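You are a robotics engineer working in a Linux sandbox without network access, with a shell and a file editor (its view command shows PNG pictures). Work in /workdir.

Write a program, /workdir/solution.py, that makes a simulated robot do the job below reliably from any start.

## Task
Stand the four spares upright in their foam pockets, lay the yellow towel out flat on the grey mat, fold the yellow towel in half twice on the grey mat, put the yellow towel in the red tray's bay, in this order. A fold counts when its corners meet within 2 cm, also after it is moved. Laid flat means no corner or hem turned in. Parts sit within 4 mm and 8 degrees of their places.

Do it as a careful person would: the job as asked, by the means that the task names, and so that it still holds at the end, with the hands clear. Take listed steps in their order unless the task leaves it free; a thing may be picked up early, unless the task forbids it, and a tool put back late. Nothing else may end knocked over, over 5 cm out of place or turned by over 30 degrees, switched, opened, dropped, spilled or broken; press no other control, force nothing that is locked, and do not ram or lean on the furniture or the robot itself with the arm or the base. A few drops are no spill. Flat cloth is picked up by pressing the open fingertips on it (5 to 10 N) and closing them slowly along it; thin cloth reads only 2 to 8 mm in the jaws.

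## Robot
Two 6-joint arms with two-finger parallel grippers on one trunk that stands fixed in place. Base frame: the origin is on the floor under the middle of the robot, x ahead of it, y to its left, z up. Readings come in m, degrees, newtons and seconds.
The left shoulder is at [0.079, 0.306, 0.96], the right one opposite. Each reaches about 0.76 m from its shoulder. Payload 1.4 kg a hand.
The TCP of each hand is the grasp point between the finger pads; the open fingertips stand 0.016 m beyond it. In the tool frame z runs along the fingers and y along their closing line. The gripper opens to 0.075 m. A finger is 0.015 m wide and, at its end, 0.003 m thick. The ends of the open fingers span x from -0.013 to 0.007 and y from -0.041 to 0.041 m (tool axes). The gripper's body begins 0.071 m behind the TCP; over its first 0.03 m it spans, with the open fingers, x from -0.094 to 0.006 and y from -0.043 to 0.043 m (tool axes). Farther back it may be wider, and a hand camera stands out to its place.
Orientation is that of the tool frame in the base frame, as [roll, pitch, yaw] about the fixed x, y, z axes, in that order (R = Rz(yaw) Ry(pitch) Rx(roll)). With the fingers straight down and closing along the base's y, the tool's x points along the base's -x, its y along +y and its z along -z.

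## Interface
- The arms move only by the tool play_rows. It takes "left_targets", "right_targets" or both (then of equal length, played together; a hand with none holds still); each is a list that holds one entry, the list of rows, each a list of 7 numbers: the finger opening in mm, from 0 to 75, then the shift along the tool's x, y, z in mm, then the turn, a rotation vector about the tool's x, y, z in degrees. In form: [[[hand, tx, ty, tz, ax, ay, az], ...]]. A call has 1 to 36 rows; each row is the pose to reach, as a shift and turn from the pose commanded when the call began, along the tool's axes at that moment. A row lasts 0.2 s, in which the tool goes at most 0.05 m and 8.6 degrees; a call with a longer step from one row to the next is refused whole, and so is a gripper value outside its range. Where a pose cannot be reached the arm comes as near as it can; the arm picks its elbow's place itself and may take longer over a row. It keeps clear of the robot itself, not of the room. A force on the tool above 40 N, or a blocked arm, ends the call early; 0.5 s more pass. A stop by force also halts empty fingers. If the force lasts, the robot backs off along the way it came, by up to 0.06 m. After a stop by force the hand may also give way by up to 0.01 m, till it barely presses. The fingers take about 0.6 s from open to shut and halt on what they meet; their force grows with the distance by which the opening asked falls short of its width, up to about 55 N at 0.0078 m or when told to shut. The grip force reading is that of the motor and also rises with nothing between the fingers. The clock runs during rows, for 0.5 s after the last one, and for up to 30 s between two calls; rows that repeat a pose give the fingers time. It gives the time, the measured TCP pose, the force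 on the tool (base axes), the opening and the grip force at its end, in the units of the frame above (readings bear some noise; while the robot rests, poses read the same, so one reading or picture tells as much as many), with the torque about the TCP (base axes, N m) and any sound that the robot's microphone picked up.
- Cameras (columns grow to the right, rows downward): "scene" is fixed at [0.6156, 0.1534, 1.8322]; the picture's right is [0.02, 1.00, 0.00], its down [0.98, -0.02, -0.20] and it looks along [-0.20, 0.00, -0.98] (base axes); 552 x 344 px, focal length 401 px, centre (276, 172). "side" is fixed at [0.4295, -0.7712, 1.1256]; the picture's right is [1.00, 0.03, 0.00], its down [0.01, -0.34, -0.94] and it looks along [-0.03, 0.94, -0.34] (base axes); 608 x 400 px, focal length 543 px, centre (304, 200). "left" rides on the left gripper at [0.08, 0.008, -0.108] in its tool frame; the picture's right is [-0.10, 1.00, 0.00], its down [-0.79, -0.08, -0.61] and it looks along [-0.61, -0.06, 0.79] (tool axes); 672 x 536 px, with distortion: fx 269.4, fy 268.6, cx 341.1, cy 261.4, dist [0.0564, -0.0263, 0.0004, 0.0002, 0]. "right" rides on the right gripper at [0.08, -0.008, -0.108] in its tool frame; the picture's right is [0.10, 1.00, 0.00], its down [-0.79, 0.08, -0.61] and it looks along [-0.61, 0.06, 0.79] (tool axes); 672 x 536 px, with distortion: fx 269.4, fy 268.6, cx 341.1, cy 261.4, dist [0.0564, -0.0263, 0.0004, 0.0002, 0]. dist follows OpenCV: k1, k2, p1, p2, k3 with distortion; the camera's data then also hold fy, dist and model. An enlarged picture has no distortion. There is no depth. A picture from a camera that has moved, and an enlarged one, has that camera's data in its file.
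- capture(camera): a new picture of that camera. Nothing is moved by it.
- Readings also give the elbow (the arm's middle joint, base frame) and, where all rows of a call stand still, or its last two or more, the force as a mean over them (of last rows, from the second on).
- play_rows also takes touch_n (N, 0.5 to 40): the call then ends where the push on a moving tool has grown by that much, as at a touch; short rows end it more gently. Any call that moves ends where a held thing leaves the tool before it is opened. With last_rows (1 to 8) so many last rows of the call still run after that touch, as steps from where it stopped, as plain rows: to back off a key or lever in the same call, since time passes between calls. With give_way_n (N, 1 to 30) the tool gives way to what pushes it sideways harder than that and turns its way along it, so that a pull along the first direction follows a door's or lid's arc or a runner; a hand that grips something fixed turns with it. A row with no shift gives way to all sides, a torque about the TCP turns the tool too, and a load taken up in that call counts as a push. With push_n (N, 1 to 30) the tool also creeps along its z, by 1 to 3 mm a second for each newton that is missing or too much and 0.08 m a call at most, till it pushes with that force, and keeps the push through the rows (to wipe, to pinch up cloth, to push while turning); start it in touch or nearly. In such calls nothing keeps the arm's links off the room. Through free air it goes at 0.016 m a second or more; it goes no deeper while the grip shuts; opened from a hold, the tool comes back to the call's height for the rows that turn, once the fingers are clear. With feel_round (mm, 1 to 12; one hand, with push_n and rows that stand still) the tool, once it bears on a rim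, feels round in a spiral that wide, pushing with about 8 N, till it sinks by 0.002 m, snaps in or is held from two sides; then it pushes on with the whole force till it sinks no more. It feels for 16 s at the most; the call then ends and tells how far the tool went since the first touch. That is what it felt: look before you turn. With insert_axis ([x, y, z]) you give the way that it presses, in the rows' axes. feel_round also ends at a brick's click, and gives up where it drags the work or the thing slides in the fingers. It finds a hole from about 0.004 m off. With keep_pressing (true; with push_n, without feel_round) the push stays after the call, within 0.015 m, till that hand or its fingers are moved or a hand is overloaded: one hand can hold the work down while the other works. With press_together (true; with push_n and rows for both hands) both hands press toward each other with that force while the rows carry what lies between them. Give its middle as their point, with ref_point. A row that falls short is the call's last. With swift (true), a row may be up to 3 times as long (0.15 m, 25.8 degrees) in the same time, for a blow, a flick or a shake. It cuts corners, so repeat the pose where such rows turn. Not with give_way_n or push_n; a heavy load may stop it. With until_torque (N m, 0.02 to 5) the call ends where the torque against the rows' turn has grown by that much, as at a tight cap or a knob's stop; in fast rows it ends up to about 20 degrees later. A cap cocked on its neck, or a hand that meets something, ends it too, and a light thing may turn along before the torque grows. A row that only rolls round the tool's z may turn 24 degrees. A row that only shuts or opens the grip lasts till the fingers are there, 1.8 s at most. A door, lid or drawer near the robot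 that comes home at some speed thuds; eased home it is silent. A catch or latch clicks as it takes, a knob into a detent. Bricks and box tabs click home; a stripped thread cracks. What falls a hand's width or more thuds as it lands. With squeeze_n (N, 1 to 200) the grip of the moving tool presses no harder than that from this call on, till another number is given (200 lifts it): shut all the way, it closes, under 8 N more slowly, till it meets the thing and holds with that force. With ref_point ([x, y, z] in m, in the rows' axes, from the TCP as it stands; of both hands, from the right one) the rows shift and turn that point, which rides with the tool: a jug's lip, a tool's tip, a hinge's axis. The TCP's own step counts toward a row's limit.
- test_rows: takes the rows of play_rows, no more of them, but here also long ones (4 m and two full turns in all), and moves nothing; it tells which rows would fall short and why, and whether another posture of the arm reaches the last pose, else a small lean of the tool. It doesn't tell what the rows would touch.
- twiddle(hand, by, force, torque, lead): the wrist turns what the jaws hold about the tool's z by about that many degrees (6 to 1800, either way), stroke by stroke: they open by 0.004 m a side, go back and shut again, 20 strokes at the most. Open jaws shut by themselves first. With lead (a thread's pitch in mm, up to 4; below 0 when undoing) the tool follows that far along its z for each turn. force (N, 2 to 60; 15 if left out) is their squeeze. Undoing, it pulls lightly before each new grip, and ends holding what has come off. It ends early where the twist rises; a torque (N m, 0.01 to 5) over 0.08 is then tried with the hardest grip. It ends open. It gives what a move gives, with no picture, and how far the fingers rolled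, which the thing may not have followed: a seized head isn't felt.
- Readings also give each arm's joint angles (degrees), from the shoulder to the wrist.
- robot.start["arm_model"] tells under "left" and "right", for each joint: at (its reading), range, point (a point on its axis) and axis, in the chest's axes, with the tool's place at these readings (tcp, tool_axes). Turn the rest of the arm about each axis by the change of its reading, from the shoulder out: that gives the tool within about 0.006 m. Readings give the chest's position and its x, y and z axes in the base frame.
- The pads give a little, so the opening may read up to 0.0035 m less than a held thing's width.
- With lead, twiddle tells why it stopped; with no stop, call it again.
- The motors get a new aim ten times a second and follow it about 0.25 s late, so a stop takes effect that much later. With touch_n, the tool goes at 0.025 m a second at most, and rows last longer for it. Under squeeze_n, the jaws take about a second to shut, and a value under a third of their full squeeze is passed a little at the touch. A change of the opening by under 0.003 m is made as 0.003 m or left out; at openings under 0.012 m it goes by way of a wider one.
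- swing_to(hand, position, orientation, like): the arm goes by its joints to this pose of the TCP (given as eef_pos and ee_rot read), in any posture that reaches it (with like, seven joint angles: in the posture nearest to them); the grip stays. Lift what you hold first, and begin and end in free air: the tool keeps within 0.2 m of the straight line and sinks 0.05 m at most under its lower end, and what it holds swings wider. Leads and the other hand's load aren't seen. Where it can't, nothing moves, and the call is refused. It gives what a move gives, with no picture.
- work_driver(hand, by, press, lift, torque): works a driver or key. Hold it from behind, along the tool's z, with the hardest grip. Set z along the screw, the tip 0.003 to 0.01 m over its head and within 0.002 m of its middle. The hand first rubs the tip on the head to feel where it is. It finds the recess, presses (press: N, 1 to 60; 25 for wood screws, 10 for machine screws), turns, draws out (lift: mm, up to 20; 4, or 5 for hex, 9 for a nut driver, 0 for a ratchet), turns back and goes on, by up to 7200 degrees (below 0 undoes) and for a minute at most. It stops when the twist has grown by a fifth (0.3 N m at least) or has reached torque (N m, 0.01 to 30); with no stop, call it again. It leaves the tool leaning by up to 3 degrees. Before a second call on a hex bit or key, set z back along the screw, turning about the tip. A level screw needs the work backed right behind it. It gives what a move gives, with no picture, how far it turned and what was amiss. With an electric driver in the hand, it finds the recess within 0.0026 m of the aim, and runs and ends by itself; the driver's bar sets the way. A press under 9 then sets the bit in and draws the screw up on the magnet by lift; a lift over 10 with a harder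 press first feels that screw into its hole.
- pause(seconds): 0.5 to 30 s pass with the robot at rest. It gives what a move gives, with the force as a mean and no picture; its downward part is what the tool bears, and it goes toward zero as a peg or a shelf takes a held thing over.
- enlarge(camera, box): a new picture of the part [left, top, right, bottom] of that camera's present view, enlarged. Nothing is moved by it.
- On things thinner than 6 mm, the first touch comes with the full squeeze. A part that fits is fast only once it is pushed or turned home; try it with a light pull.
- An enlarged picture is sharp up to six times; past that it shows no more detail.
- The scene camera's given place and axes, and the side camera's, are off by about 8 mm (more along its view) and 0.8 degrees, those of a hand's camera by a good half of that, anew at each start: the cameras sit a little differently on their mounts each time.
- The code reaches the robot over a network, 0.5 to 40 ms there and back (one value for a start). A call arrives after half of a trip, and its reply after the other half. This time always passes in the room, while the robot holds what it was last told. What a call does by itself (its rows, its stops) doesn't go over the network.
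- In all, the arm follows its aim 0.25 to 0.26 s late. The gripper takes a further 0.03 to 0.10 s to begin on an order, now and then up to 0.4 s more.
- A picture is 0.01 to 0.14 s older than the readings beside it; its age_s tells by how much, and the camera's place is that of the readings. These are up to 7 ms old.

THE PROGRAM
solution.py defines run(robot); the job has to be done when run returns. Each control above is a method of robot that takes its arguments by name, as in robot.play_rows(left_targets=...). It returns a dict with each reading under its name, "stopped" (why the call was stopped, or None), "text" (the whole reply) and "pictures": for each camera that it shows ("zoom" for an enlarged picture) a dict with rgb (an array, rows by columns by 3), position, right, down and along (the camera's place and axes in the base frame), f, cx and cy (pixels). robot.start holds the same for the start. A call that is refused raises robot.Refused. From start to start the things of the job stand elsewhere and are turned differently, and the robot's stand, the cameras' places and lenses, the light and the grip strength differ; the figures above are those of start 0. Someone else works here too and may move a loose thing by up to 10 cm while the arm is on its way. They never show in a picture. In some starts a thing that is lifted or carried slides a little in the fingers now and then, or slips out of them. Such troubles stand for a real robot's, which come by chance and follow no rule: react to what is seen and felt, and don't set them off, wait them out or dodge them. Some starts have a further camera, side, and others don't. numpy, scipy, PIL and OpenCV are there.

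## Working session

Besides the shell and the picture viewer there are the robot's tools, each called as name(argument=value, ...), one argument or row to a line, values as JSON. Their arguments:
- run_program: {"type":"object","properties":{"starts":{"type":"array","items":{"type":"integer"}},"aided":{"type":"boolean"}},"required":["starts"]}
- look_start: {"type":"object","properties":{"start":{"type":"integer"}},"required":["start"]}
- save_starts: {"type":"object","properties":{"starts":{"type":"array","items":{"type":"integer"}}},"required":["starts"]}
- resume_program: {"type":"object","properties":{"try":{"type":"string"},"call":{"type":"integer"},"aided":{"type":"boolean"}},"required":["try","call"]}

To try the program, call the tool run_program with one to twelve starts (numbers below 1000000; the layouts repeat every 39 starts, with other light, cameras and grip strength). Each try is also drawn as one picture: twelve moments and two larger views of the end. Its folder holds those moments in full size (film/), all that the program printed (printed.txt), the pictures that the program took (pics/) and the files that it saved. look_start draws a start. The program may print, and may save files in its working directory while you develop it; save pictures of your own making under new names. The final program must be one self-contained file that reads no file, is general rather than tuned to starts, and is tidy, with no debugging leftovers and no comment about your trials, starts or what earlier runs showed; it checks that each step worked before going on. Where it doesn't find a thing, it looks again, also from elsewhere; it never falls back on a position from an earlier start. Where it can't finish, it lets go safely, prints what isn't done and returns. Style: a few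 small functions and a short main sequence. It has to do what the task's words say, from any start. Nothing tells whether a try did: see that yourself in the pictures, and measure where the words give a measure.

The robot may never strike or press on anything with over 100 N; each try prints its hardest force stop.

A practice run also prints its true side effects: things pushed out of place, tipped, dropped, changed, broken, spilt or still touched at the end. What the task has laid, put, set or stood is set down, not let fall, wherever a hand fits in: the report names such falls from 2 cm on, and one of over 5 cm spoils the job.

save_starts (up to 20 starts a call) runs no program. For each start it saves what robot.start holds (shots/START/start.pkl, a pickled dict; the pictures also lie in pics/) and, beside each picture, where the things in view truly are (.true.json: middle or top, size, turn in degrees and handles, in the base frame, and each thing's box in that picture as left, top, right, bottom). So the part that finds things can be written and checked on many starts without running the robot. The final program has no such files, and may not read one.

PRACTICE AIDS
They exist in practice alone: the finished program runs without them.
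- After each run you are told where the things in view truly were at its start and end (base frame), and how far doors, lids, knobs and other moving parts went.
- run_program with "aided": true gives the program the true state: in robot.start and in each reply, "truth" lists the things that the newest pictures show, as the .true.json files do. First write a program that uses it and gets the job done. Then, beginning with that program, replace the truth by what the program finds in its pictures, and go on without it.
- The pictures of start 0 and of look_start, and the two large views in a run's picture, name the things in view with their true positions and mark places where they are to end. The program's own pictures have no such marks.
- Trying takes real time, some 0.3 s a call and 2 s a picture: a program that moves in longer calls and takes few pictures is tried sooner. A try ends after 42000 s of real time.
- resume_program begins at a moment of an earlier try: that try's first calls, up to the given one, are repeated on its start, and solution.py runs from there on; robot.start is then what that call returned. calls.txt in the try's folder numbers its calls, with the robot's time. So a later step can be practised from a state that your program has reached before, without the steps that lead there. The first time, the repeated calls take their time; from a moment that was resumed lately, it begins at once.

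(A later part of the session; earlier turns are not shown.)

```bash
cd /workdir; cat src/e_spare_sight.py; sed -n '/^class Bench/,$p' src/b_sight.py
```

```text
# ---------------------------------------------------------------- finding the spares

POCKET_PLAY = 0.00186
WEAK_FIT, FAIR_FIT, GOOD_FIT = 0.55, 0.85, 1.3  # of at most 2
HONEY, PRINTED = YELLOW | AMBER, UNSEEN << 1
LIGHT = WHITE | UNSEEN << 2  # white, or any dull tone where it is in the shade
POSTURES = ((0, 0), (0.26, 1), (0.4, 1), (np.pi / 2, 0), (np.pi / 2, 1), (np.pi, 0))  # lean, and whether it may vary


def section(size):
    """32 points anticlockwise round a circle or, if the size's sides differ, a rectangle."""
    ring = np.array([heading(k * np.pi / 16) for k in range(32)])
    return ring / (1 if size[0] == size[1] else np.abs(ring).max(1, keepdims=True)) * [size[0], size[1], 0] / 2


def edge_rows(starts, ends, inner, outer):
    return np.c_[(starts + ends) / 2, ends - starts, inner, outer]


def moved_edges(edges, pose):
    return np.c_[placed(pose, edges[:, :3]), edges[:, 3:6] @ pose[1].T, edges[:, 6:]]


def fit_pose(view, edges, pose, prior, reaches):
    """The pose near this one at which edge samples, given in its frame, fit the view; and the share that agrees.

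    The reaches tell how far, in metres, each round of the fit looks for the edges."""
    def model(x):
        return view.pose, moved_edges(edges, shifted(pose, x, pose[0]))

    sight = (pose[0] - view.pose[0]) @ pose[1]
    change, _, agreeing = fit_edges(view, model, prior, np.int32(np.multiply(reaches, view.focal[0] / norm(sight)) + 2))
    lengths = np.linalg.norm(np.cross(edges[:, 3:6], sight), axis=1)
    return shifted(pose, change, pose[0]), lengths[agreeing].sum() / lengths.sum()


def fit_foam(view, bench, spares, prior):
    """The foam's pose as its pockets and the tray round it show it, and the share of their edges that is seen."""
    for spare in spares:
        if spare.pose:
            hidden = cv2.convexHull(np.int32(view.project(placed(spare.pose, 1.04 * spare.hull))))
            cv2.fillConvexPoly(view.classes, hidden, UNSEEN)
    pose = bench.foam.pose
    edges = np.vstack([edge_rows(s.rim, np.roll(s.rim, -1, 0), [DULL] * 32, [DULL] * 32) for s in spares]
                      + [moved_edges(tray_edges(bench.tray, view.pose[0], 0.004), inverse(pose))])
    edges = edges[view.classes_at(view.project(placed(pose, edges[:, :3]))) != UNSEEN]
    if len(edges) < 20:
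        raise Trouble("the foam is not in view")
    return fit_pose(view, edges, pose, prior, (0.006, 0.004, 0.002, 0.001, 0.0005))


class Spare:
    """A spare: its shape as a mesh of coloured faces, the place of its pocket, and where it was last seen.

    Its surfaces run from the middle of its foot to that of its top, each to a share of its width and height."""

    def __init__(self, name, size, pocket, marks, surfaces, squeeze, crest=0.0, reversible=False):
        self.name, self.size, self.pocket, self.marks = name, np.array(size), pocket, marks
        self.squeeze, self.reversible, self.round = squeeze, reversible, size[0] == size[1]
        self.pose, self.seated = None, False
        profile, colours = [np.zeros(2)], []
        for width, height, colour in surfaces:
            count = int(norm((profile[-1] - (width, height)) * [size[1] / 2, size[2]]) / 0.005) + 1
            profile += list(np.linspace(profile[-1], (width, height), count + 1)[1:])
            colours += [[colour] * 32] * count
        mesh = np.array([section(size) * width + (height - 0.5) * size[2] * Z for width, height in profile])
        self.quads = np.array([mesh[:-1], np.roll(mesh[:-1], -1, 1), np.roll(mesh[1:], -1, 1), mesh[1:]])
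        self.middles = self.quads.mean(0)
        self.normals = np.cross(self.quads[2] - self.quads[0], self.quads[3] - self.quads[1]) / 2
        self.sure = np.array(colours)
        self.maybe = np.select([self.sure & PRINTED > 0, self.sure == HONEY, self.sure == DARK, self.sure == LIGHT],
                               [ANY, HONEY | WOOD, DARK | GREY, DULL], self.sure)
        self.sure &= ANY
        self.vivid = self.sure[0, 0] & ~DULL
        self.hull = np.vstack([section(size)[::2] + up * Z for up in np.linspace(-0.5, 0.5, 4) * size[2]])
        self.hull = np.vstack([self.hull, (size[2] / 2 + crest) * Z])
        self.rim = section(self.size + POCKET_PLAY) + pocket * Y

    def seat(self, foam):
        """The spare's pose in its pocket, from the pose of the foam's top."""
        return compose(foam, (np.array([0, self.pocket, POCKET_FLOOR - FOAM_TOP + self.size[2] / 2]), np.eye(3)))

    def is_sunk(self, foam):
        off = placed(inverse(self.seat(foam)), self.pose[0])
        return norm(off[:2]) < 0.008 and off[2] < 0.006

    def shows_at(self, view, pose):
        """Whether the view has the spare's colour where its upper half would be in this pose."""
        points = placed(pose, self.middles[self.middles[..., 2] > 0])
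        return np.mean(view.classes_at(view.project(points)) == self.marks[0]) > 0.2

    def match(self, view, centres, turns, ground=None):
        """For each pose, the area of the faces that show in their colours less that of those that don't."""
        middles, normals = (v.reshape(-1, 3)[::3] for v in (self.middles, self.normals))
        sure, maybe = self.sure.ravel()[::3], self.maybe.ravel()[::3]
        sight = (view.pose[0] - centres)[:, None] @ turns - middles
        points = centres[:, None] + middles @ turns.transpose(0, 2, 1)
        area = ((sight * normals).sum(2) / np.linalg.norm(sight, axis=2)).clip(0)
        if ground:
            area[ground.hides(points)] = 0
        classes = view.classes_at(view.project(points))
        return (area * (1 * (classes & sure > 0) - (classes & (maybe | UNSEEN) == 0))).sum(1), area @ (sure > 0)

    def likeness(self, view, ground, pose):
        gain, area = self.match(view, pose[0][None], pose[1][None], ground)
        return gain[0] / max(area[0], 1e-6)

    def search(self, view, seed, ground, lean, free):
        """The pose with this lean, resting on the ground near the seed, that best matches the view's colours."""
        random = np.random.default_rng(0)
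        spins, azimuths = random.integers(0, 4, 240) * np.pi / 2, random.uniform(0, 2 * np.pi, 240)
        turns = Rotation.from_euler("zxz", np.c_[spins, np.full(240, lean), azimuths]).as_matrix()
        centres = seed + random.normal(0, 0.008, (240, 3))
        for scatter in (1.2, 0.8, 0.5, 0.3, 0.2, 0):
            centres[:, 2] -= ground.gaps(centres[:, None] + 0.9 * self.hull @ turns.transpose(0, 2, 1)).min(1) - 0.002
            best = np.tile(np.argsort(-self.match(view, centres, turns)[0])[:10], 12)
            nudges = random.normal(0, scatter, (120, 6)) * (np.arange(120) >= 10)[:, None]
            centres = centres[best] + 0.003 * nudges[:, :3]
            turns = Rotation.from_rotvec([0.1 * free, 0.1 * free, 0.2] * nudges[:, 3:]).as_matrix() @ turns[best]
        return centres[0], turns[0]

    def edges(self, eye):
        """Samples of the outline, the borders between colours and the top's rim, for an eye in the spare's frame."""
        facing, rows = ((eye - self.middles) * self.normals).sum(2) > 0, []
        top = self.normals[..., 2] > 0.9 * np.linalg.norm(self.normals, axis=2)
        for k, shift in enumerate(((1, 0), (0, -1), (-1, 0), (0, 1))):
            starts, ends = self.quads[k], self.quads[(k + 1) % 4]
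            open_to, sure, maybe, rim = (np.roll(v, shift, (0, 1)) for v in (facing, self.sure, self.maybe, top))
            border = ((sure > 0) | (self.sure == DARK)) & (sure & self.sure == 0) | rim & ~top & (k == 2)
            outer = np.where(open_to, maybe, ANY & ~self.sure & ~self.vivid)
            shown = facing & (self.sure > 0) & (starts != ends).any(2) & (~open_to | border) & (outer > 0)
            rows.append(edge_rows(starts[shown], ends[shown], self.maybe[shown], outer[shown]))
        return np.vstack(rows)

    def fit(self, view, ground, pose, prior):
        """A score for the pose near this one at which the spare's edges fit a close view, and that pose."""
        for reaches in ((0.005, 0.004), (0.003, 0.002), (0.001, 0.0006, 0.0006)):
            edges = self.edges(placed(inverse(pose), view.pose[0]))
            edges = edges[~ground.hides(placed(pose, edges[:, :3]))]
            if len(edges) < 8:
                return 0.0, pose
            pose, support = fit_pose(view, edges, pose, prior, reaches)
        return support + self.likeness(view, ground, pose) - 40 * max(0, self.depth_in(ground, pose) - 0.004), pose

    def depth_in(self, ground, pose):
        return -ground.gaps(placed(pose, self.hull * [0.7, 0.7, 1] if pose[1][2, 2] > 0.5 else self.hull)).min()

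    def label_agrees(self, view, pose):
        """From 1, if the end in view is a printed top or a plain foot, to -1 if it is not."""
        sight = unit(placed(inverse(pose), view.pose[0]))[2]
        end = placed(pose, level_grid(np.sign(sight) * self.size[2] / 2 * Z, 0.7 * self.size[:2], 0.001))
        contrast = view.sample(view.tone, view.project(end))[..., 0].std()
        return np.clip(4 * sight, -1, 1) * np.clip(contrast / 0.03 - 2, -1, 1)

    def oddness(self, view, ground, pose):
        """How much speaks against a pose: leaning on level ground, standing on its head, or a misplaced label."""
        lean, level = tilt(pose[1][:, 2]), np.ptp(ground.at(placed(pose, 1.2 * self.hull))) < 0.003
        return ((0.05 + 0.4 * level) * (abs(np.sin(2 * lean)) > 0.25) + 0.15 * (lean > 2.5)
                - 0.2 * (not self.round and self.label_agrees(view, pose)))

    def seek(self, view, ground, near, top, last=None):
        """The best fit of the spare near a point, where its top is expected in that direction."""
        fits, guesses = [], [(last, 0)] if last else []
        for lean, free in POSTURES:
            centre, found = self.search(view, near, ground, lean, free)
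            guesses += [((centre, R), free) for R in [found] + [found * [1, -1, -1]] * (lean == np.pi / 2)
                        if R[:, 2] @ top > 0 or not self.reversible]
        for guess, free in guesses:
            score, pose = self.fit(view, ground, guess, spread(0.003, 0.003, 0.002, [0.015 + 0.1 * free] * 2, 0.1))
            change = norm(pose[1][:, 2] - top)
            fits.append((score - self.oddness(view, ground, pose) - 0.02 * change - min(0.1, 0.3 * change), pose))
        note("   find", self.name, near, [(round(np.degrees(tilt(f[1][1][:, 2]))), round(float(f[0]), 2)) for f in fits])  #dbg
        return max(fits, key=first, default=(0.0, last))

    def find_again(self, view, ground):
        """Finds the spare near its last pose, at the distance from the camera at which it rests on the ground."""
        score, pose = self.seek(view, ground, self.pose[0], self.pose[1][:, 2], self.pose)
        self.pose = pose if score > FAIR_FIT else None
        if self.pose and abs(depth := self.depth_in(ground, self.pose)) < 0.005:
            sight = unit(view.pose[0] - self.pose[0])
            self.pose = self.pose[0] + depth * (Z + sight[2] * at_height(sight, 0)), self.pose[1]
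        return self.pose is not None

    def find_in_hand(self, view, ground, expected, hand):
        """The spare's pose between the pads of a hand, along which it may have slid or swung; with its score."""
        best, axes = (FAIR_FIT, expected), np.kron(np.eye(2), hand[1])
        prior = axes @ spread(0.003, 0.001, 0.003, 0.015, 0.05, 0.015) @ axes.T
        for swing, slide in itertools.product((0, 0.3, -0.3, 0.7, -0.7), (0, 0.005, -0.005, 0.012)):
            guess = shifted(expected, np.r_[-slide * Z, swing * hand[1][:, 1]], placed(hand, -0.008 * Z))
            score, pose = self.fit(view, ground, guess, prior)
            change = 20 * norm(pose[0] - expected[0]) + norm(pose[1][:, 2] - expected[1][:, 2])
            best = max(best, (score - min(0.5, change), pose), key=first)
            if best[0] > 1.5:
                break
        return best

    def sightings(self, view, ground, others):
        """Places on the table, away from the others, where a wide view may show the spare; the likeliest first."""
        grid, found = level_grid(ground.table.centre + 0.03 * Z, ground.table.size - 0.04, 0.003), []
        masks = [(view.classes_at(view.project(grid)) & mark > 0).astype(np.float32) for mark in self.marks]
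        peaks = np.max([cv2.GaussianBlur(m, (0, 0), 3.5) - 2 * cv2.GaussianBlur(m, (0, 0), 12) for m in masks], 0)
        for _ in range(8):
            for point in others:
                peaks[np.linalg.norm((grid - point)[..., :2], axis=2) < 0.028] = -1
            others = [grid.reshape(-1, 3)[peaks.argmax()]]
            poses = [self.search(view, others[0], ground, lean, 0) for lean in (0, np.pi / 2)]
            found.append(max(((self.likeness(view, ground, p) + 2 * peaks.max(), p[0]) for p in poses), key=first))
        return [centre for promise, centre in sorted(found, key=first, reverse=True)
                if promise > 0.45 and ground.table.outside(centre) < -0.015]


def make_spares():
    box = [(1, 0, GREEN), (1, 1, GREEN), (0.9, 1, GREEN), (0, 1, GREEN | PRINTED)]
    jar = [(1, 0, HONEY), (1, 0.705, HONEY), (1.005, 1, LIGHT), (0.8, 1, LIGHT), (0, 1, WHITE | PRINTED)]
    reel = [(1, 0, BLUE), (1, 0.06, BLUE), (1, 0.8, PRINTED), (1, 0.94, ANY & ~BLUE), (1, 1, BLUE), (0, 1, BLUE)]
    capacitor = [(1.0, 0, WHITE), (1.0, 0.99, LIGHT), (0.92, 1.02, PRINTED), (0, 1.02, DARK)]
    return [Spare("crimp box", (0.052, 0.028, 0.032), -0.028, [GREEN], box, 20),
            Spare("flux jar", (0.042, 0.042, 0.0333), 0.030, [WHITE, WHITE | AMBER], jar, 30),
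            Spare("solder reel", (0.036, 0.036, 0.034), 0.084, [BLUE, BLUE | NAVY], reel, 30, reversible=True),
            Spare("capacitor", (0.030, 0.030, 0.050), -0.082, [WHITE, WHITE | DARK], capacitor, 30, crest=0.006)]
class Bench:
    """Where the mat, the tray and the board lie, and where the scene camera truly is."""

    def __init__(self, picture):
        view = View(picture)
        view.classify(view.find_grey([0.45, 0.1, TABLE], 0.5))
        self.mat = find_rect(view, MAT_SIZE, TABLE, GREY, WOOD)
        self.grey = view.classify(view.find_grey(self.mat.centre, 0.42)).grey
        self.eye = view.pose
        self.find_loose(view)
        self.refine(view, camera=1.0)

    def follow(self, view):
        """Finds the tray and the board anew if a scene view no longer shows them where they were."""
        strange = (view.share(self.bay, WOOD | GREY) > 0.1, view.share(self.board, WOOD | GREY) > 0.15,
                   view.share(self.foam, RED | WOOD) > 0.15)
        if any(strange):
            note("MOVED", strange)  #dbg
            self.find_loose(view)
        self.refine(view, camera=0.01)

    def find_loose(self, view):
        bay = find_rect(view, np.add(BAY_SIZE, 0.006), TRAY_RIM - 0.012, RED, DULL | WOOD)
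        self.tray = Rect(at_height(bay.point(-BAY_SHIFT, 0), TRAY_RIM), bay.yaw, TRAY_SIZE)
        self.board = find_rect(view, BOARD_SIZE, BOARD_TOP, PALE, GREY | WOOD)

    @property
    def table(self):
        return Rect(self.mat.point(TABLE_SHIFT, 0), self.mat.yaw, TABLE_SIZE)

    @property
    def foam(self):
        return Rect(at_height(self.tray.point(FOAM_SHIFT, 0), FOAM_TOP), self.tray.yaw, FOAM_SIZE)

    @property
    def bay(self):
        return Rect(at_height(self.tray.point(BAY_SHIFT, 0), BAY_FLOOR), self.tray.yaw, BAY_SIZE)

    def edges(self, eye, rects=None):
        mat, tray, board = rects or (self.mat, self.tray, self.board)
        return np.vstack([outline(mat, DULL, WOOD), outline(board, PALE | WHITE, GREY | DARK | WOOD),
                          tray_edges(tray, eye)])

    def refine(self, view, camera):
        def guess(x):
            rects = [Rect(r.centre + [a, b, 0], r.yaw + c, r.size)
                     for r, (a, b, c) in zip((self.mat, self.tray, self.board), x[6:].reshape(3, 3))]
            return shifted(self.eye, x[:6], self.eye[0]), rects

        def model(x):
            pose, rects = guess(x)
            return pose, self.edges(self.eye[0], rects)

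        prior = spread([0.01 * camera] * 3, [0.014 * camera] * 3, [0.02, 0.02, 0.05] * 3)
        self.eye, (self.mat, self.tray, self.board) = guess(fit_edges(view, model, prior, (12, 8, 5, 3, 3))[0])
```

```bash
cd /workdir; ls; wc -l src/*; cat dev/rp.py; cat dev/t74.py
```

```text
dev
mont.py
pics
runs
shots
solution.py
src
start0
v
   130 src/a_base.py
   231 src/b_sight.py
   382 src/c_arm.py
    64 src/d_room.py
   222 src/e_spare_sight.py
   140 src/f_spare_plans.py
   275 src/g_spare_moves.py
   103 src/h_outline.py
   218 src/i_cloth.py
   183 src/j_towel.py
   120 src/k_folds.py
    98 src/l_main.py
  2166 total
# offline access to the pictures of a tidy run
import sys,re,glob,json,cv2,pickle,numpy as np
sys.path[:0]=['/workdir']
exec(open('/tmp/dbg.py').read()); from mont import mont
cv2.setNumThreads(1); np.set_printoptions(precision=4,suppress=True,linewidth=200)
OUT=[]
def note(*a): OUT.append(' '.join(map(str,a)))
def pic(f):
    j=json.load(open(f[:-3]+'json')); j['rgb']=cv2.imread(f)[...,::-1].copy(); return j
class Run:
    def __init__(s,d):
        s.d=d; s.files=sorted(glob.glob(f'runs/{d}/pics/*.png'),key=lambda f:int(f.split('/')[-1].split('_')[0])); s.files=[f for f in s.files if '/000_' not in f]
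        s.scene=pic(f'runs/{d}/pics/000_scene.png'); s.bench=Bench(pic(s.files[0])); s.js=[json.load(open(f[:-3]+'json')) for f in s.files]
        s.calls=[l.split() for l in open(f'runs/{d}/calls.txt')]; s.times=[float(c[1]) for c in s.calls if c[3] in('capture','enlarge')]
    def is_scene(s,i): return 'zoom' in s.files[i] and s.js[i]['position'][2]>1.4
    def view(s,i):
        p=pic(s.files[i]); e=s.bench.eye
        return View(p,(e[0],e[1]@View.stated_pose(s.scene)[1].T@View.stated_pose(p)[1])).classify(s.bench.grey)
    def radius(s,i):
        j=s.js[i]; return min(j['cx'],j['cy'])/j['f']*(j['position'][2]-TABLE)/abs(j['along'][2])
    def im(s,i,w=300):
        im=cv2.imread(s.files[i]); im=np.clip(im*min(3,230/np.percentile(im,99)),0,255).astype(np.uint8); im=cv2.resize(im,(w,int(w*.66)),interpolation=cv2.INTER_AREA)
        cv2.putText(im,f"{s.d.split('start')[1]}:{i} t={s.times[i]:.0f}",(2,12),0,0.42,(0,0,255),1); return im
exec(open('dev/rp.py').read())
class R: pass
for d in sys.argv[1:]:
    r=Run('035_start'+d); print('==',d,r.bench.mat.centre,len(r.files),len(r.times))
    for i in range(1,len(r.files)-1):
        if r.is_scene(i) and r.is_scene(i+1) and .22<r.radius(i)<.33 and r.radius(i+1)>.36:
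            try: o=Outline(r.view(i))
            except Trouble as e: print(i,e); continue
            b=o.box(); line=f"{i} t={r.times[i]:.0f} box {(b.size*1000).round()} yaw {np.degrees(b.yaw):.0f} area {o.area/np.prod(TOWEL_SIZE):.3f} fill {o.area/np.prod(b.size):.2f} out {1000*r.bench.mat.outside(o.points).max():.0f}"
            rig=R(); rig.bench=r.bench; rig.kept=0; k=i+2; rig.overview=lambda c,rad:r.view(k)
            for signs in loose_corners(b):
                if k<len(r.files) and r.is_scene(k) and r.radius(k)<.12:
                    try: line+=f" misfit {1000*misfit(rig,b,signs,4//len(loose_corners(b)),[]):.0f}"
                    except Exception as e: line+=' err'
                    k+=1
            if o.area>.9*np.prod(TOWEL_SIZE): f=lies_flat(o); line+=f" flat {f} "+' '.join(OUT[-1].split(']')[1].split()[2:])
            print('  ',line)
```

```bash
cd /workdir; cat src/j_towel.py src/k_folds.py src/l_main.py
```

```text
# ---------------------------------------------------------------- spreading the towel

DIAGONAL = norm(TOWEL_SIZE)
APART = 0.26  # the least distance at which the hands work together


def try_pinches(rig, corner, *pinches):
    rig.missed.append(corner.point)
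    take(rig, *pinches)
    rig.missed.clear()


def loose_corners(box):
    """Where the folds of this program leave the towel's corners, as signs along the axes of its box."""
    return [(1, 1), (1, -1)] if box.size.max() > 0.3 else [(np.sign(box.size[1] - box.size[0]), 1)]


def take_any_corner(rig, outline):
    """Takes the crisp, loose corner that juts out most and has been missed least; returns the hand."""
    box = outline.box()
    folded = 0.86 * np.prod(box.size) < outline.area < 0.65 * np.prod(TOWEL_SIZE)

    def rank(corner):
        closed = folded and tuple(np.sign(box.local(corner.point)[:2])) not in loose_corners(box)
        return misses(rig, corner.point), closed, corner.flaw + 20 * outline.bulk(corner.point)

    for corner in sorted(outline.corners()[:8], key=rank):
        pinch = min((corner_pinch(rig, hand, corner) for hand in HANDS), key=lambda way: way.cost)
        if pinch.cost < np.inf:
            try_pinches(rig, corner, pinch)
            return pinch.hand
    raise Trouble("no corner of the towel can be reached")


def take_second_corner(rig, holder, choose, outline=None, near=None):
    """While one hand holds the towel, the other takes the corner that choose finds; tells whether it did."""
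    for _ in range(2):
        corner = choose(outline or see_towel(rig, [OTHER[holder]], near))
        if not corner or norm((corner.point - rig.arm[holder].pose[0])[:2]) < APART:
            break
        try:
            take(rig, corner_pinch(rig, OTHER[holder], corner))
            return True
        except Trouble as trouble:
            note("TROUBLE", trouble)  #dbg
            check_hold(rig, [holder])
            outline = None
    note("TROUBLE no second corner")  #dbg
    return False


def take_lowest_corner(rig, holder):
    """Hangs the towel from one hand, trails its lowest corner on the mat, and takes that with the other."""
    arm, way = rig.arm[holder], unit({"left": [0.15, 0.31, 0], "right": [0.22, -0.26, 0]}[holder])
    start = work_centre(rig) - 0.09 * X - 0.14 * SIDE[holder] * Y
    start[1] += SIDE[holder] * max(0.0, norm((start - arm.base)[:2]) - 0.62) * 1.2
    R = hand_down(way * SIDE[holder])

    def lowest(outline):
        return min(outline.corners(), key=lambda corner: corner.point @ way + 0.015 * min(corner.flaw, 4))

    rig.park([OTHER[holder]])
    for length in (DIAGONAL, 0.37):
        rise = [(at_height(arm.pose[0], max(arm.pose[0][2], TABLE + 0.15)), arm.aim[1]),
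                (at_height(work_centre(rig), TABLE + 0.35), R), (start + (length + 0.015) * Z, R)]
        carry(rig, {holder: rise}, step=0.04)
        trail = ((0.08, 0.04), (0.2, 0.13), (0.36, 0.31))
        carry(rig, {holder: [(start + ahead * way + (length - down) * Z, R) for ahead, down in trail]})
        outline = see_towel(rig, [], start)
        note("trail", round(length, 2), round((arm.pose[0] - lowest(outline).point) @ way, 3), round(lowest(outline).flaw, 1))  #dbg
        if (arm.pose[0] - lowest(outline).point) @ way > APART:
            break
    return take_second_corner(rig, holder, lowest, outline, start)


def long_hem(outline, end):
    """The corner whose long hem runs to this end of the towel's diagonal, with that hem's exposure."""
    found = []
    for corner in outline.corners():
        line = at_height(end - corner.point, 0)
        edge = max(corner.edges, key=lambda e: e @ line)
        if corner.flaw < 3.5 and 0.26 < norm(line) < 0.41 and edge @ unit(line) > 0.86 and line[0] > 0.07:
            found.append((outline.exposure(corner, edge), corner))
    note("hems", end, [(round(float(s), 2), c.point[:2].round(3).tolist()) for s, c in found])  #dbg
    return max(found, key=first, default=(0.7, None))


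def take_upper_flap(rig, line, newer):
    """Lays down the towel that hangs by its diagonal, and changes one grip for the corner of the upper flap.

    Returns the hand that kept its grip, and whether the other has the corner."""
    line.lay(0.2, 0.055, lean=0.35)
    outline = see_towel(rig, [])
    holder = max(newer, OTHER[newer], key=lambda hand: long_hem(outline, rig.arm[hand].pose[0])[0])
    rig.grip([OTHER[holder]], 0.03)
    return holder, take_second_corner(rig, holder, lambda seen: long_hem(seen, rig.arm[holder].pose[0])[1])


def take_long_side(rig, outline):
    """Takes both ends of a long side if the towel lies nearly open; tells whether it did."""
    corners, pairs = outline.corners() if outline.area > 0.65 * np.prod(TOWEL_SIZE) else [], []
    for a, b in itertools.permutations(corners, 2):
        line = a.point - b.point
        if line[1] > 0.15 and -0.07 < norm(line) - TOWEL_SIZE[1] < 0.02 and misses(rig, a.point) < 2:
            along = {"left": max(a.edges, key=lambda e: -e @ line), "right": max(b.edges, key=lambda e: e @ line)}
            if min(-along["left"] @ unit(line), along["right"] @ unit(line)) > 0.88:
                pinches = [hem_pinch(rig, hand, corner, along[hand], camera=-along[hand])
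                           for hand, corner in zip(HANDS, (a, b))]
                pairs.append((a.flaw + b.flaw + 3 * sum(pinch.cost for pinch in pinches), a, pinches))
    cost, corner, pinches = min(pairs, key=first, default=(np.inf, None, None))
    if cost < 12:
        try_pinches(rig, corner, *pinches)
    return cost < 12


class Line:
    """The towel hanging from both hands, pulled taut between them."""

    def __init__(self, rig):
        self.rig, self.centre = rig, work_centre(rig) - TOWEL_SIZE[0] / 2 * X
        line = rig.arm["left"].pose[0] - rig.arm["right"].pose[0]
        square = turn(Z * (np.pi / 2 - bearing(line)))
        closings = {hand: unit(at_height(square @ rig.arm[hand].aim[1][:, 1], 0)) for hand in HANDS}
        self.turns = {hand: hand_down(c[0] * X if abs(c[0]) > 0.42 else c) for hand, c in closings.items()}
        self.span, top = max(0.22, norm(line) - 0.02), TOWEL_SIZE[0] + 0.02
        rising = {hand: (at_height(arm.pose[0], max(arm.pose[0][2], TABLE + 0.12)), arm.aim[1])
                  for hand, arm in rig.arm.items()}
        carry(rig, {hand: [rising[hand], self.pose(hand, -0.02, top)] for hand in HANDS})
        while self.span < DIAGONAL and self.gap() > self.span - 0.011:
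            self.span += 0.022
            carry(rig, {hand: self.pose(hand, -0.02, top) for hand in HANDS})
        note("stretch", round(self.span, 3), round(self.gap(), 3), [np.degrees(bearing(R[:, 1])).round() for R in self.turns.values()])  #dbg
        self.span = self.gap() - 0.003

    def gap(self):
        return norm(self.rig.arm["left"].pose[0] - self.rig.arm["right"].pose[0])

    def pose(self, hand, ahead, height, lean=0.0):
        place = self.centre + [ahead, SIDE[hand] * self.span / 2, height]
        return place, turn(-SIDE[hand] * lean * X) @ self.turns[hand]

    def lay(self, depth, end_height, lean=0.0):
        """Draws the hands away from the robot and down, so that cloth of this depth settles behind them."""
        way = [(-0.05, depth + 0.02), (0.01, depth - 0.015), (0.55 * depth, 0.48 * depth),
               (depth - 0.02, 0.022 + end_height, lean), (depth, end_height, lean)]
        carry(self.rig, {hand: [self.pose(hand, *point) for point in way] for hand in HANDS})


def find_long_side(rig, outline):
    """Takes the towel and changes grips until the hands hold a long side; returns its line."""
    chosen = take_long_side(rig, outline)
    holder, failures = "left" if chosen else take_any_corner(rig, outline), 0
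    for _ in range(6):
        line = (chosen or take_lowest_corner(rig, holder)) and Line(rig)
        if line and line.span > 0.43:
            holder, chosen = take_upper_flap(rig, line, OTHER[holder])
            line = chosen and Line(rig)
        if line and (0.285 if chosen else 0.325) < line.span <= 0.374:
            return line
        chosen, failures = False, failures + (not line)
        if failures == 2:
            break
        if line:
            rig.grip([holder], 0.03)
            holder = OTHER[holder]
    raise Trouble("no long side of the towel was found")


def spread_towel(rig, outline):
    """Hangs the towel up by a long side and lays it out on the mat."""
    find_long_side(rig, outline).lay(TOWEL_SIZE[0] - 0.02, 0.008)
    let_go(rig, {hand: X for hand in HANDS})


def lies_flat(outline):
    """Whether the towel shows as its full rectangle, with four crisp corners and square to the robot."""
    box, corners = outline.box(), outline.corners()[:4]
    missing = max(min(norm(corner.point - point) for corner in corners) for point in box.corners())
    note("flat?", box.size, round(np.degrees(box.yaw), 1), round(outline.area / np.prod(TOWEL_SIZE), 3), round(missing, 4), [round(float(c.flaw), 1) for c in corners], box.centre)  #dbg
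    return (outline.area > 0.98 * np.prod(TOWEL_SIZE) and missing < 0.014 and corners[-1].flaw < 1.7
            and abs(box.yaw) < 0.14 and np.abs(box.size - TOWEL_SIZE - 0.006).max() < 0.014)


# ---------------------------------------------------------------- folding and stowing

# A fold's way: its length, its points as shares of that along and up, and the hand's last lean and height.
FIRST_FOLD = 0.235, ((0.2, 0.5), (0.5, 0.48), (0.78, 0.3), (0.93, 0.15)), 0.5, 0.011
SECOND_FOLD = 0.33, ((0.2, 0.3), (0.5, 0.5), (0.75, 0.38), (0.93, 0.14)), 0.95, 0.019
STRIP, BUNDLE = (0.141, 0.381), (0.144, 0.194)


def lay_over(rig, goals, across, fold):
    """Carries the held cloth across in an arch and lets go of it at the goals.

    The fingers come to point back along the cloth, so that its hem is not bent up."""
    ways, ends, (reach, points, lean, height) = {}, {}, fold
    for hand, (b, R) in goals.items():
        a = b - max(reach, (b - rig.arm[hand].pose[0]) @ across) * across
        arch = [(a + (b - a) * along + reach * up * Z, leaning(R, -across, lean * min(1, 1.4 * along)))
                for along, up in points]
        ways[hand] = [pose for pose in arch if (pose[0] - rig.arm[hand].pose[0]) @ across > 0]
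        ends[hand] = b + height * Z, leaning(R, -across, lean)
    carry(rig, ways, step=0.025)
    glance(rig, "arched")  #dbg
    for hand in goals:
        rig.look(hand)
    carry(rig, ends, step=0.01)
    rig.settle(ends, 0.004)
    glance(rig, "placed"); note("   lean", [np.degrees(np.arcsin(-rig.arm[h].pose[1][:, 2] @ across)).round() for h in ends])  #dbg
    let_go(rig, {hand: across for hand in ends})
    glance(rig, "let go")  #dbg


def fold_away(rig, outline):
    """Lifts the near long side, draws the towel toward the robot, and lays that side on the far one."""
    ahead, left, _ = outline.box().axes.T
    near = {hand: outline.tip(SIDE[hand] * left - ahead) for hand in HANDS}
    pinches = [Pinch(rig, hand, outline.nearest(near[hand] - INSET * SIDE[hand] * left), ahead, SIDE[hand] * left,
                     tab=tab, steady=True) for hand, tab in zip(HANDS, (0.0195, 0.0155))]
    take(rig, *pinches)
    span = norm(rig.arm["left"].pose[0] - rig.arm["right"].pose[0])
    drawn = np.array([max(0.24, rig.bench.mat.corners()[:, 0].min() - 0.045), work_centre(rig)[1], TABLE + 0.14])
    turns = {pinch.hand: hand_down(X * np.sign(pinch.closing[0])) for pinch in pinches}
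    carry(rig, {hand: [(drawn + [out, SIDE[hand] * span / 2, 0], turns[hand]) for out in (0.07, 0)] for hand in HANDS},
          step=0.025)
    outline, goals = Outline(rig.overview(work_centre(rig) - 0.08 * X, 0.24)), {}
    glance(rig, "drawn")  #dbg
    ends = {hand: outline.tip(SIDE[hand] * Y + 1.5 * X) for hand in HANDS}
    if abs(norm(ends["left"] - ends["right"]) - TOWEL_SIZE[1] - 0.006) > 0.02:
        raise Trouble("the towel's far corners are not in view")
    left = unit(ends["left"] - ends["right"])
    ahead, middle = np.cross(left, Z), at_height((ends["left"] + ends["right"]) / 2, TABLE)
    for hand, short in zip(HANDS, (-0.004, 0.0115)):
        goal = middle + (SIDE[hand] * (span / 2 + 0.002) + 0.005) * left - short * ahead
        goals[hand] = goal, turn(Z * bearing(ahead)) @ turns[hand]
        note("FOLD", hand, "start", rel(rig, near[hand]), "end", rel(rig, ends[hand]), "b", rel(rig, goal), "w", rig.arm[hand].width)  #dbg
    lay_over(rig, goals, ahead, FIRST_FOLD)
    return list(ends.values())


def fold_across(rig, outline):
    """Folds the right end of the strip onto the left one; a little short, as carrying draws the upper layers on."""
    ahead, left, _ = outline.box().axes.T

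    def end(side):
        return outline.nearest(outline.tip(ahead + side * left) - 0.062 * ahead)

    ways = (Pinch(rig, "left", end(-1), left, layers=2, tab=0.03, steady=True, shove=shove, cost=min(0.64, 40 * shove))
            for shove in (0, 0.016))
    pinch = min(ways, key=lambda way: way.cost)
    while pinch.cost > 1.3 and pinch.shove < 0.12:
        pinch = Pinch(rig, "left", end(-1), left, layers=2, tab=0.03, steady=True, shove=pinch.shove + 0.02, cost=0.64)
    note("FOLD left start", rel(rig, end(-1)), "end", rel(rig, end(1)), "shove", pinch.shove, pinch.cost)  #dbg
    take(rig, pinch)
    if pinch.shove > 0.016:
        outline = see_towel(rig, [], end(1))
    goal = at_height(end(1), TABLE) - 0.02 * left
    note("FOLD left b", rel(rig, goal), "w", rig.arm["left"].width)  #dbg
    lay_over(rig, {"left": (goal, hand_down(pinch.closing))}, left, SECOND_FOLD)
    return [outline.tip(ahead + left)]


def turn_bundle(rig, outline):
    """Presses on the folded towel and slides it round, so that the right hand reaches its loose corners."""
    box, bench = outline.box(), rig.bench
    goal = Rect([max(0.27, bench.mat.corners()[:, 0].min() + 0.015) + BUNDLE[1] / 2,
                 max(-0.02, bench.tray.corners()[:, 1].max() + 0.04 + BUNDLE[0] / 2), TABLE],
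                bench.bay.yaw + np.pi / 2, BUNDLE)
    diagonal = unit([*box.size, 0])
    hold = np.r_[box.size / 2, 4 * LAYER] - 0.0615 * diagonal, hand_down(diagonal)
    way = [compose((at_height(box.centre + (goal.centre - box.centre) * shift, TABLE - 0.002),
                    turn(Z * (box.yaw + (goal.yaw - box.yaw) * twist))), hold)
           for shift, twist in ((0, 0), (0.25, 0), (0.5, 0.4), (0.75, 0.8), (1, 1))]
    rig.travel({"left": raised(way[0], 0.045)}, opening=0.075)
    rig.move({"left": way[0]}, step=0.012)
    rig.move({"left": way[1:]}, step=0.018, forces={"left": -4 * Z})
    rig.lift(["left"], 0.05, step=0.02)


def stow(rig, outline):
    """Takes the folded towel by its four loose corners, hangs it over the bay and lays it in."""
    box, bay = outline.box(), rig.bench.bay
    ahead, left, _ = box.axes.T
    hem = outline.nearest(outline.tip(left - ahead) - 0.028 * left)
    pinch = Pinch(rig, "right", hem, ahead, -left, layers=4, tab=0.04, steady=True)
    take(rig, pinch)
    length = at_height(box.point(box.size[0] / 2, 0) - pinch.pose(0)[0], 0)

    def arc(*points):
        p, R = pinch.pose(0)
        return {"right": [(p + along * length + up * norm(length) * Z, R) for along, up in points]}

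    carry(rig, arc((0.2, 0.36), (0.45, 0.8), (0.55, 1.38)), step=0.025)
    spin = turn(Z * (bay.yaw - box.yaw))
    pinch.hem = bay.point(0.008, 0) + spin @ at_height(pinch.hem - box.centre, 0)
    pinch.inward, pinch.closing, length = spin @ pinch.inward, spin @ pinch.closing, spin @ length
    carry(rig, arc((0.95, 1.38)), step=0.025)
    carry(rig, arc((0.95, 1.05), (0.85, 0.88), (0.5, 0.58), (0.1, 0.24), (0, 0.12)), step=0.02)
    pinch.scoop = 0.78
    undo(rig, pinch)
    glance(rig, "left")  #dbg


# ---------------------------------------------------------------- the job

def misfit(rig, box, signs, layers, covered):
    """How far apart the layers' corners lie at a corner of the towel's box, the covered ones included."""
    corner, (a, b) = box.point(*box.size * signs / 2), -box.axes.T[:2] * np.reshape(signs, (2, 1))
    corner[2] = BAY_FLOOR if rig.bench.bay.outside(corner) < 0 else TABLE
    points = stacked_corners(rig.overview(corner + 0.03 * (a + b), 0.08), corner, a, b, layers)
    seen = max(norm((p - q)[:2]) for p in points for q in points)  #dbg
    points += [point for point in covered if norm(point - corner) < 0.08]
    measured(rig, corner, layers, seen, points)  #dbg
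    return max(norm((p - q)[:2]) for p in points for q in points)


def is_folded(rig, outline, size, covered, tolerance):
    """Whether the towel shows as a full rectangle of this size, whose loose corners meet.

    Corners that the fold has covered can lie far back only if the rectangle is too large."""
    box = outline.box()
    excess = np.sort(box.size) - size
    note("folded?", (excess * 1000).round(1), round(outline.area / np.prod(box.size), 3))  #dbg
    if excess.min() < -0.012 or excess.max() > tolerance or outline.area < 0.86 * np.prod(box.size):
        return False
    loose, covered = loose_corners(box), covered if excess.max() > 0.004 else []
    return all(misfit(rig, box, signs, 4 // len(loose), covered) < tolerance for signs in loose)


def next_step(rig, outline, steps, covered):
    """The step that the towel needs as it lies after these steps, or None if it is done."""
    last, tolerance = steps[-1], min(0.021, 0.0155 + 0.0015 * steps.count(fold_away))
    if rig.bench.bay.outside(outline.points).max() < 0.004 and last is stow:
        return None if is_folded(rig, outline, BUNDLE, covered, tolerance + 0.003) else spread_towel
    if rig.bench.mat.outside(outline.points).max() < 0.003:
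        if last in (fold_across, turn_bundle, stow) and is_folded(rig, outline, BUNDLE, covered, tolerance + 0.002):
            return stow if outline.box().size[0] > outline.box().size[1] else turn_bundle
        if last in (fold_away, fold_across) and is_folded(rig, outline, STRIP, covered, tolerance):
            return fold_across
        if lies_flat(outline):
            return fold_away
    return spread_towel


def map_for_cloth(rig):
    wide = rig.overview(rig.bench.mat.centre, 0.5)
    rig.bench.follow(wide)
    rig.terrain = Terrain(rig.bench, rig.spares).including(rig.spares)
    rig.terrain.heap_up(wide, NAVY, 0.14)


def put_towel_away(rig):
    """Spreads, folds and stows the towel, and starts over where a look shows that a step has failed."""
    steps, covered = [None], []
    for _ in range(30):
        try:
            put_down(rig)
            outline = see_towel(rig)
            map_for_cloth(rig)
            step, covered = next_step(rig, outline, steps, covered), []
            inspect(rig, steps[-1], outline)  #dbg
            if step is None:
                return True
            steps.append(spread_towel if steps[-3:] == [step] * 3 else step)
            if steps[-1] is spread_towel and rig.t > PATIENCE:
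                break
            note("STEP", steps[-1].__name__, rig.t)  #dbg
            covered = steps[-1](rig, outline) or []
        except Trouble as trouble:
            print("Trying again:", trouble)
            note("TROUBLE", rig.t, trouble)  #dbg
    return False


def clear_hands(rig):
    """Sets down what is still held, opens the hands and takes them aside."""
    with contextlib.suppress(Trouble):
        put_down(rig)
    with contextlib.suppress(Trouble):
        rig.grip(HANDS, 0.04)
        rig.park()


def run(robot):
    rig, spares_stand, towel_stowed = Rig(robot), False, False
    try:
        rig.get_bearings()
        spares_stand = stand_spares(rig)
        towel_stowed = spares_stand and put_towel_away(rig)
        note("RESULT", spares_stand, towel_stowed, rig.t)  #dbg
        spares_stand = spares_stand and stand_spares(rig)
    except Trouble as trouble:
        print("Giving up:", trouble)
    finally:
        clear_hands(rig)
    if not spares_stand:
        print("Not done: not all four spares stand in their pockets.")
    if not towel_stowed:
        print("Not done: the towel does not lie folded in the bay.")
```

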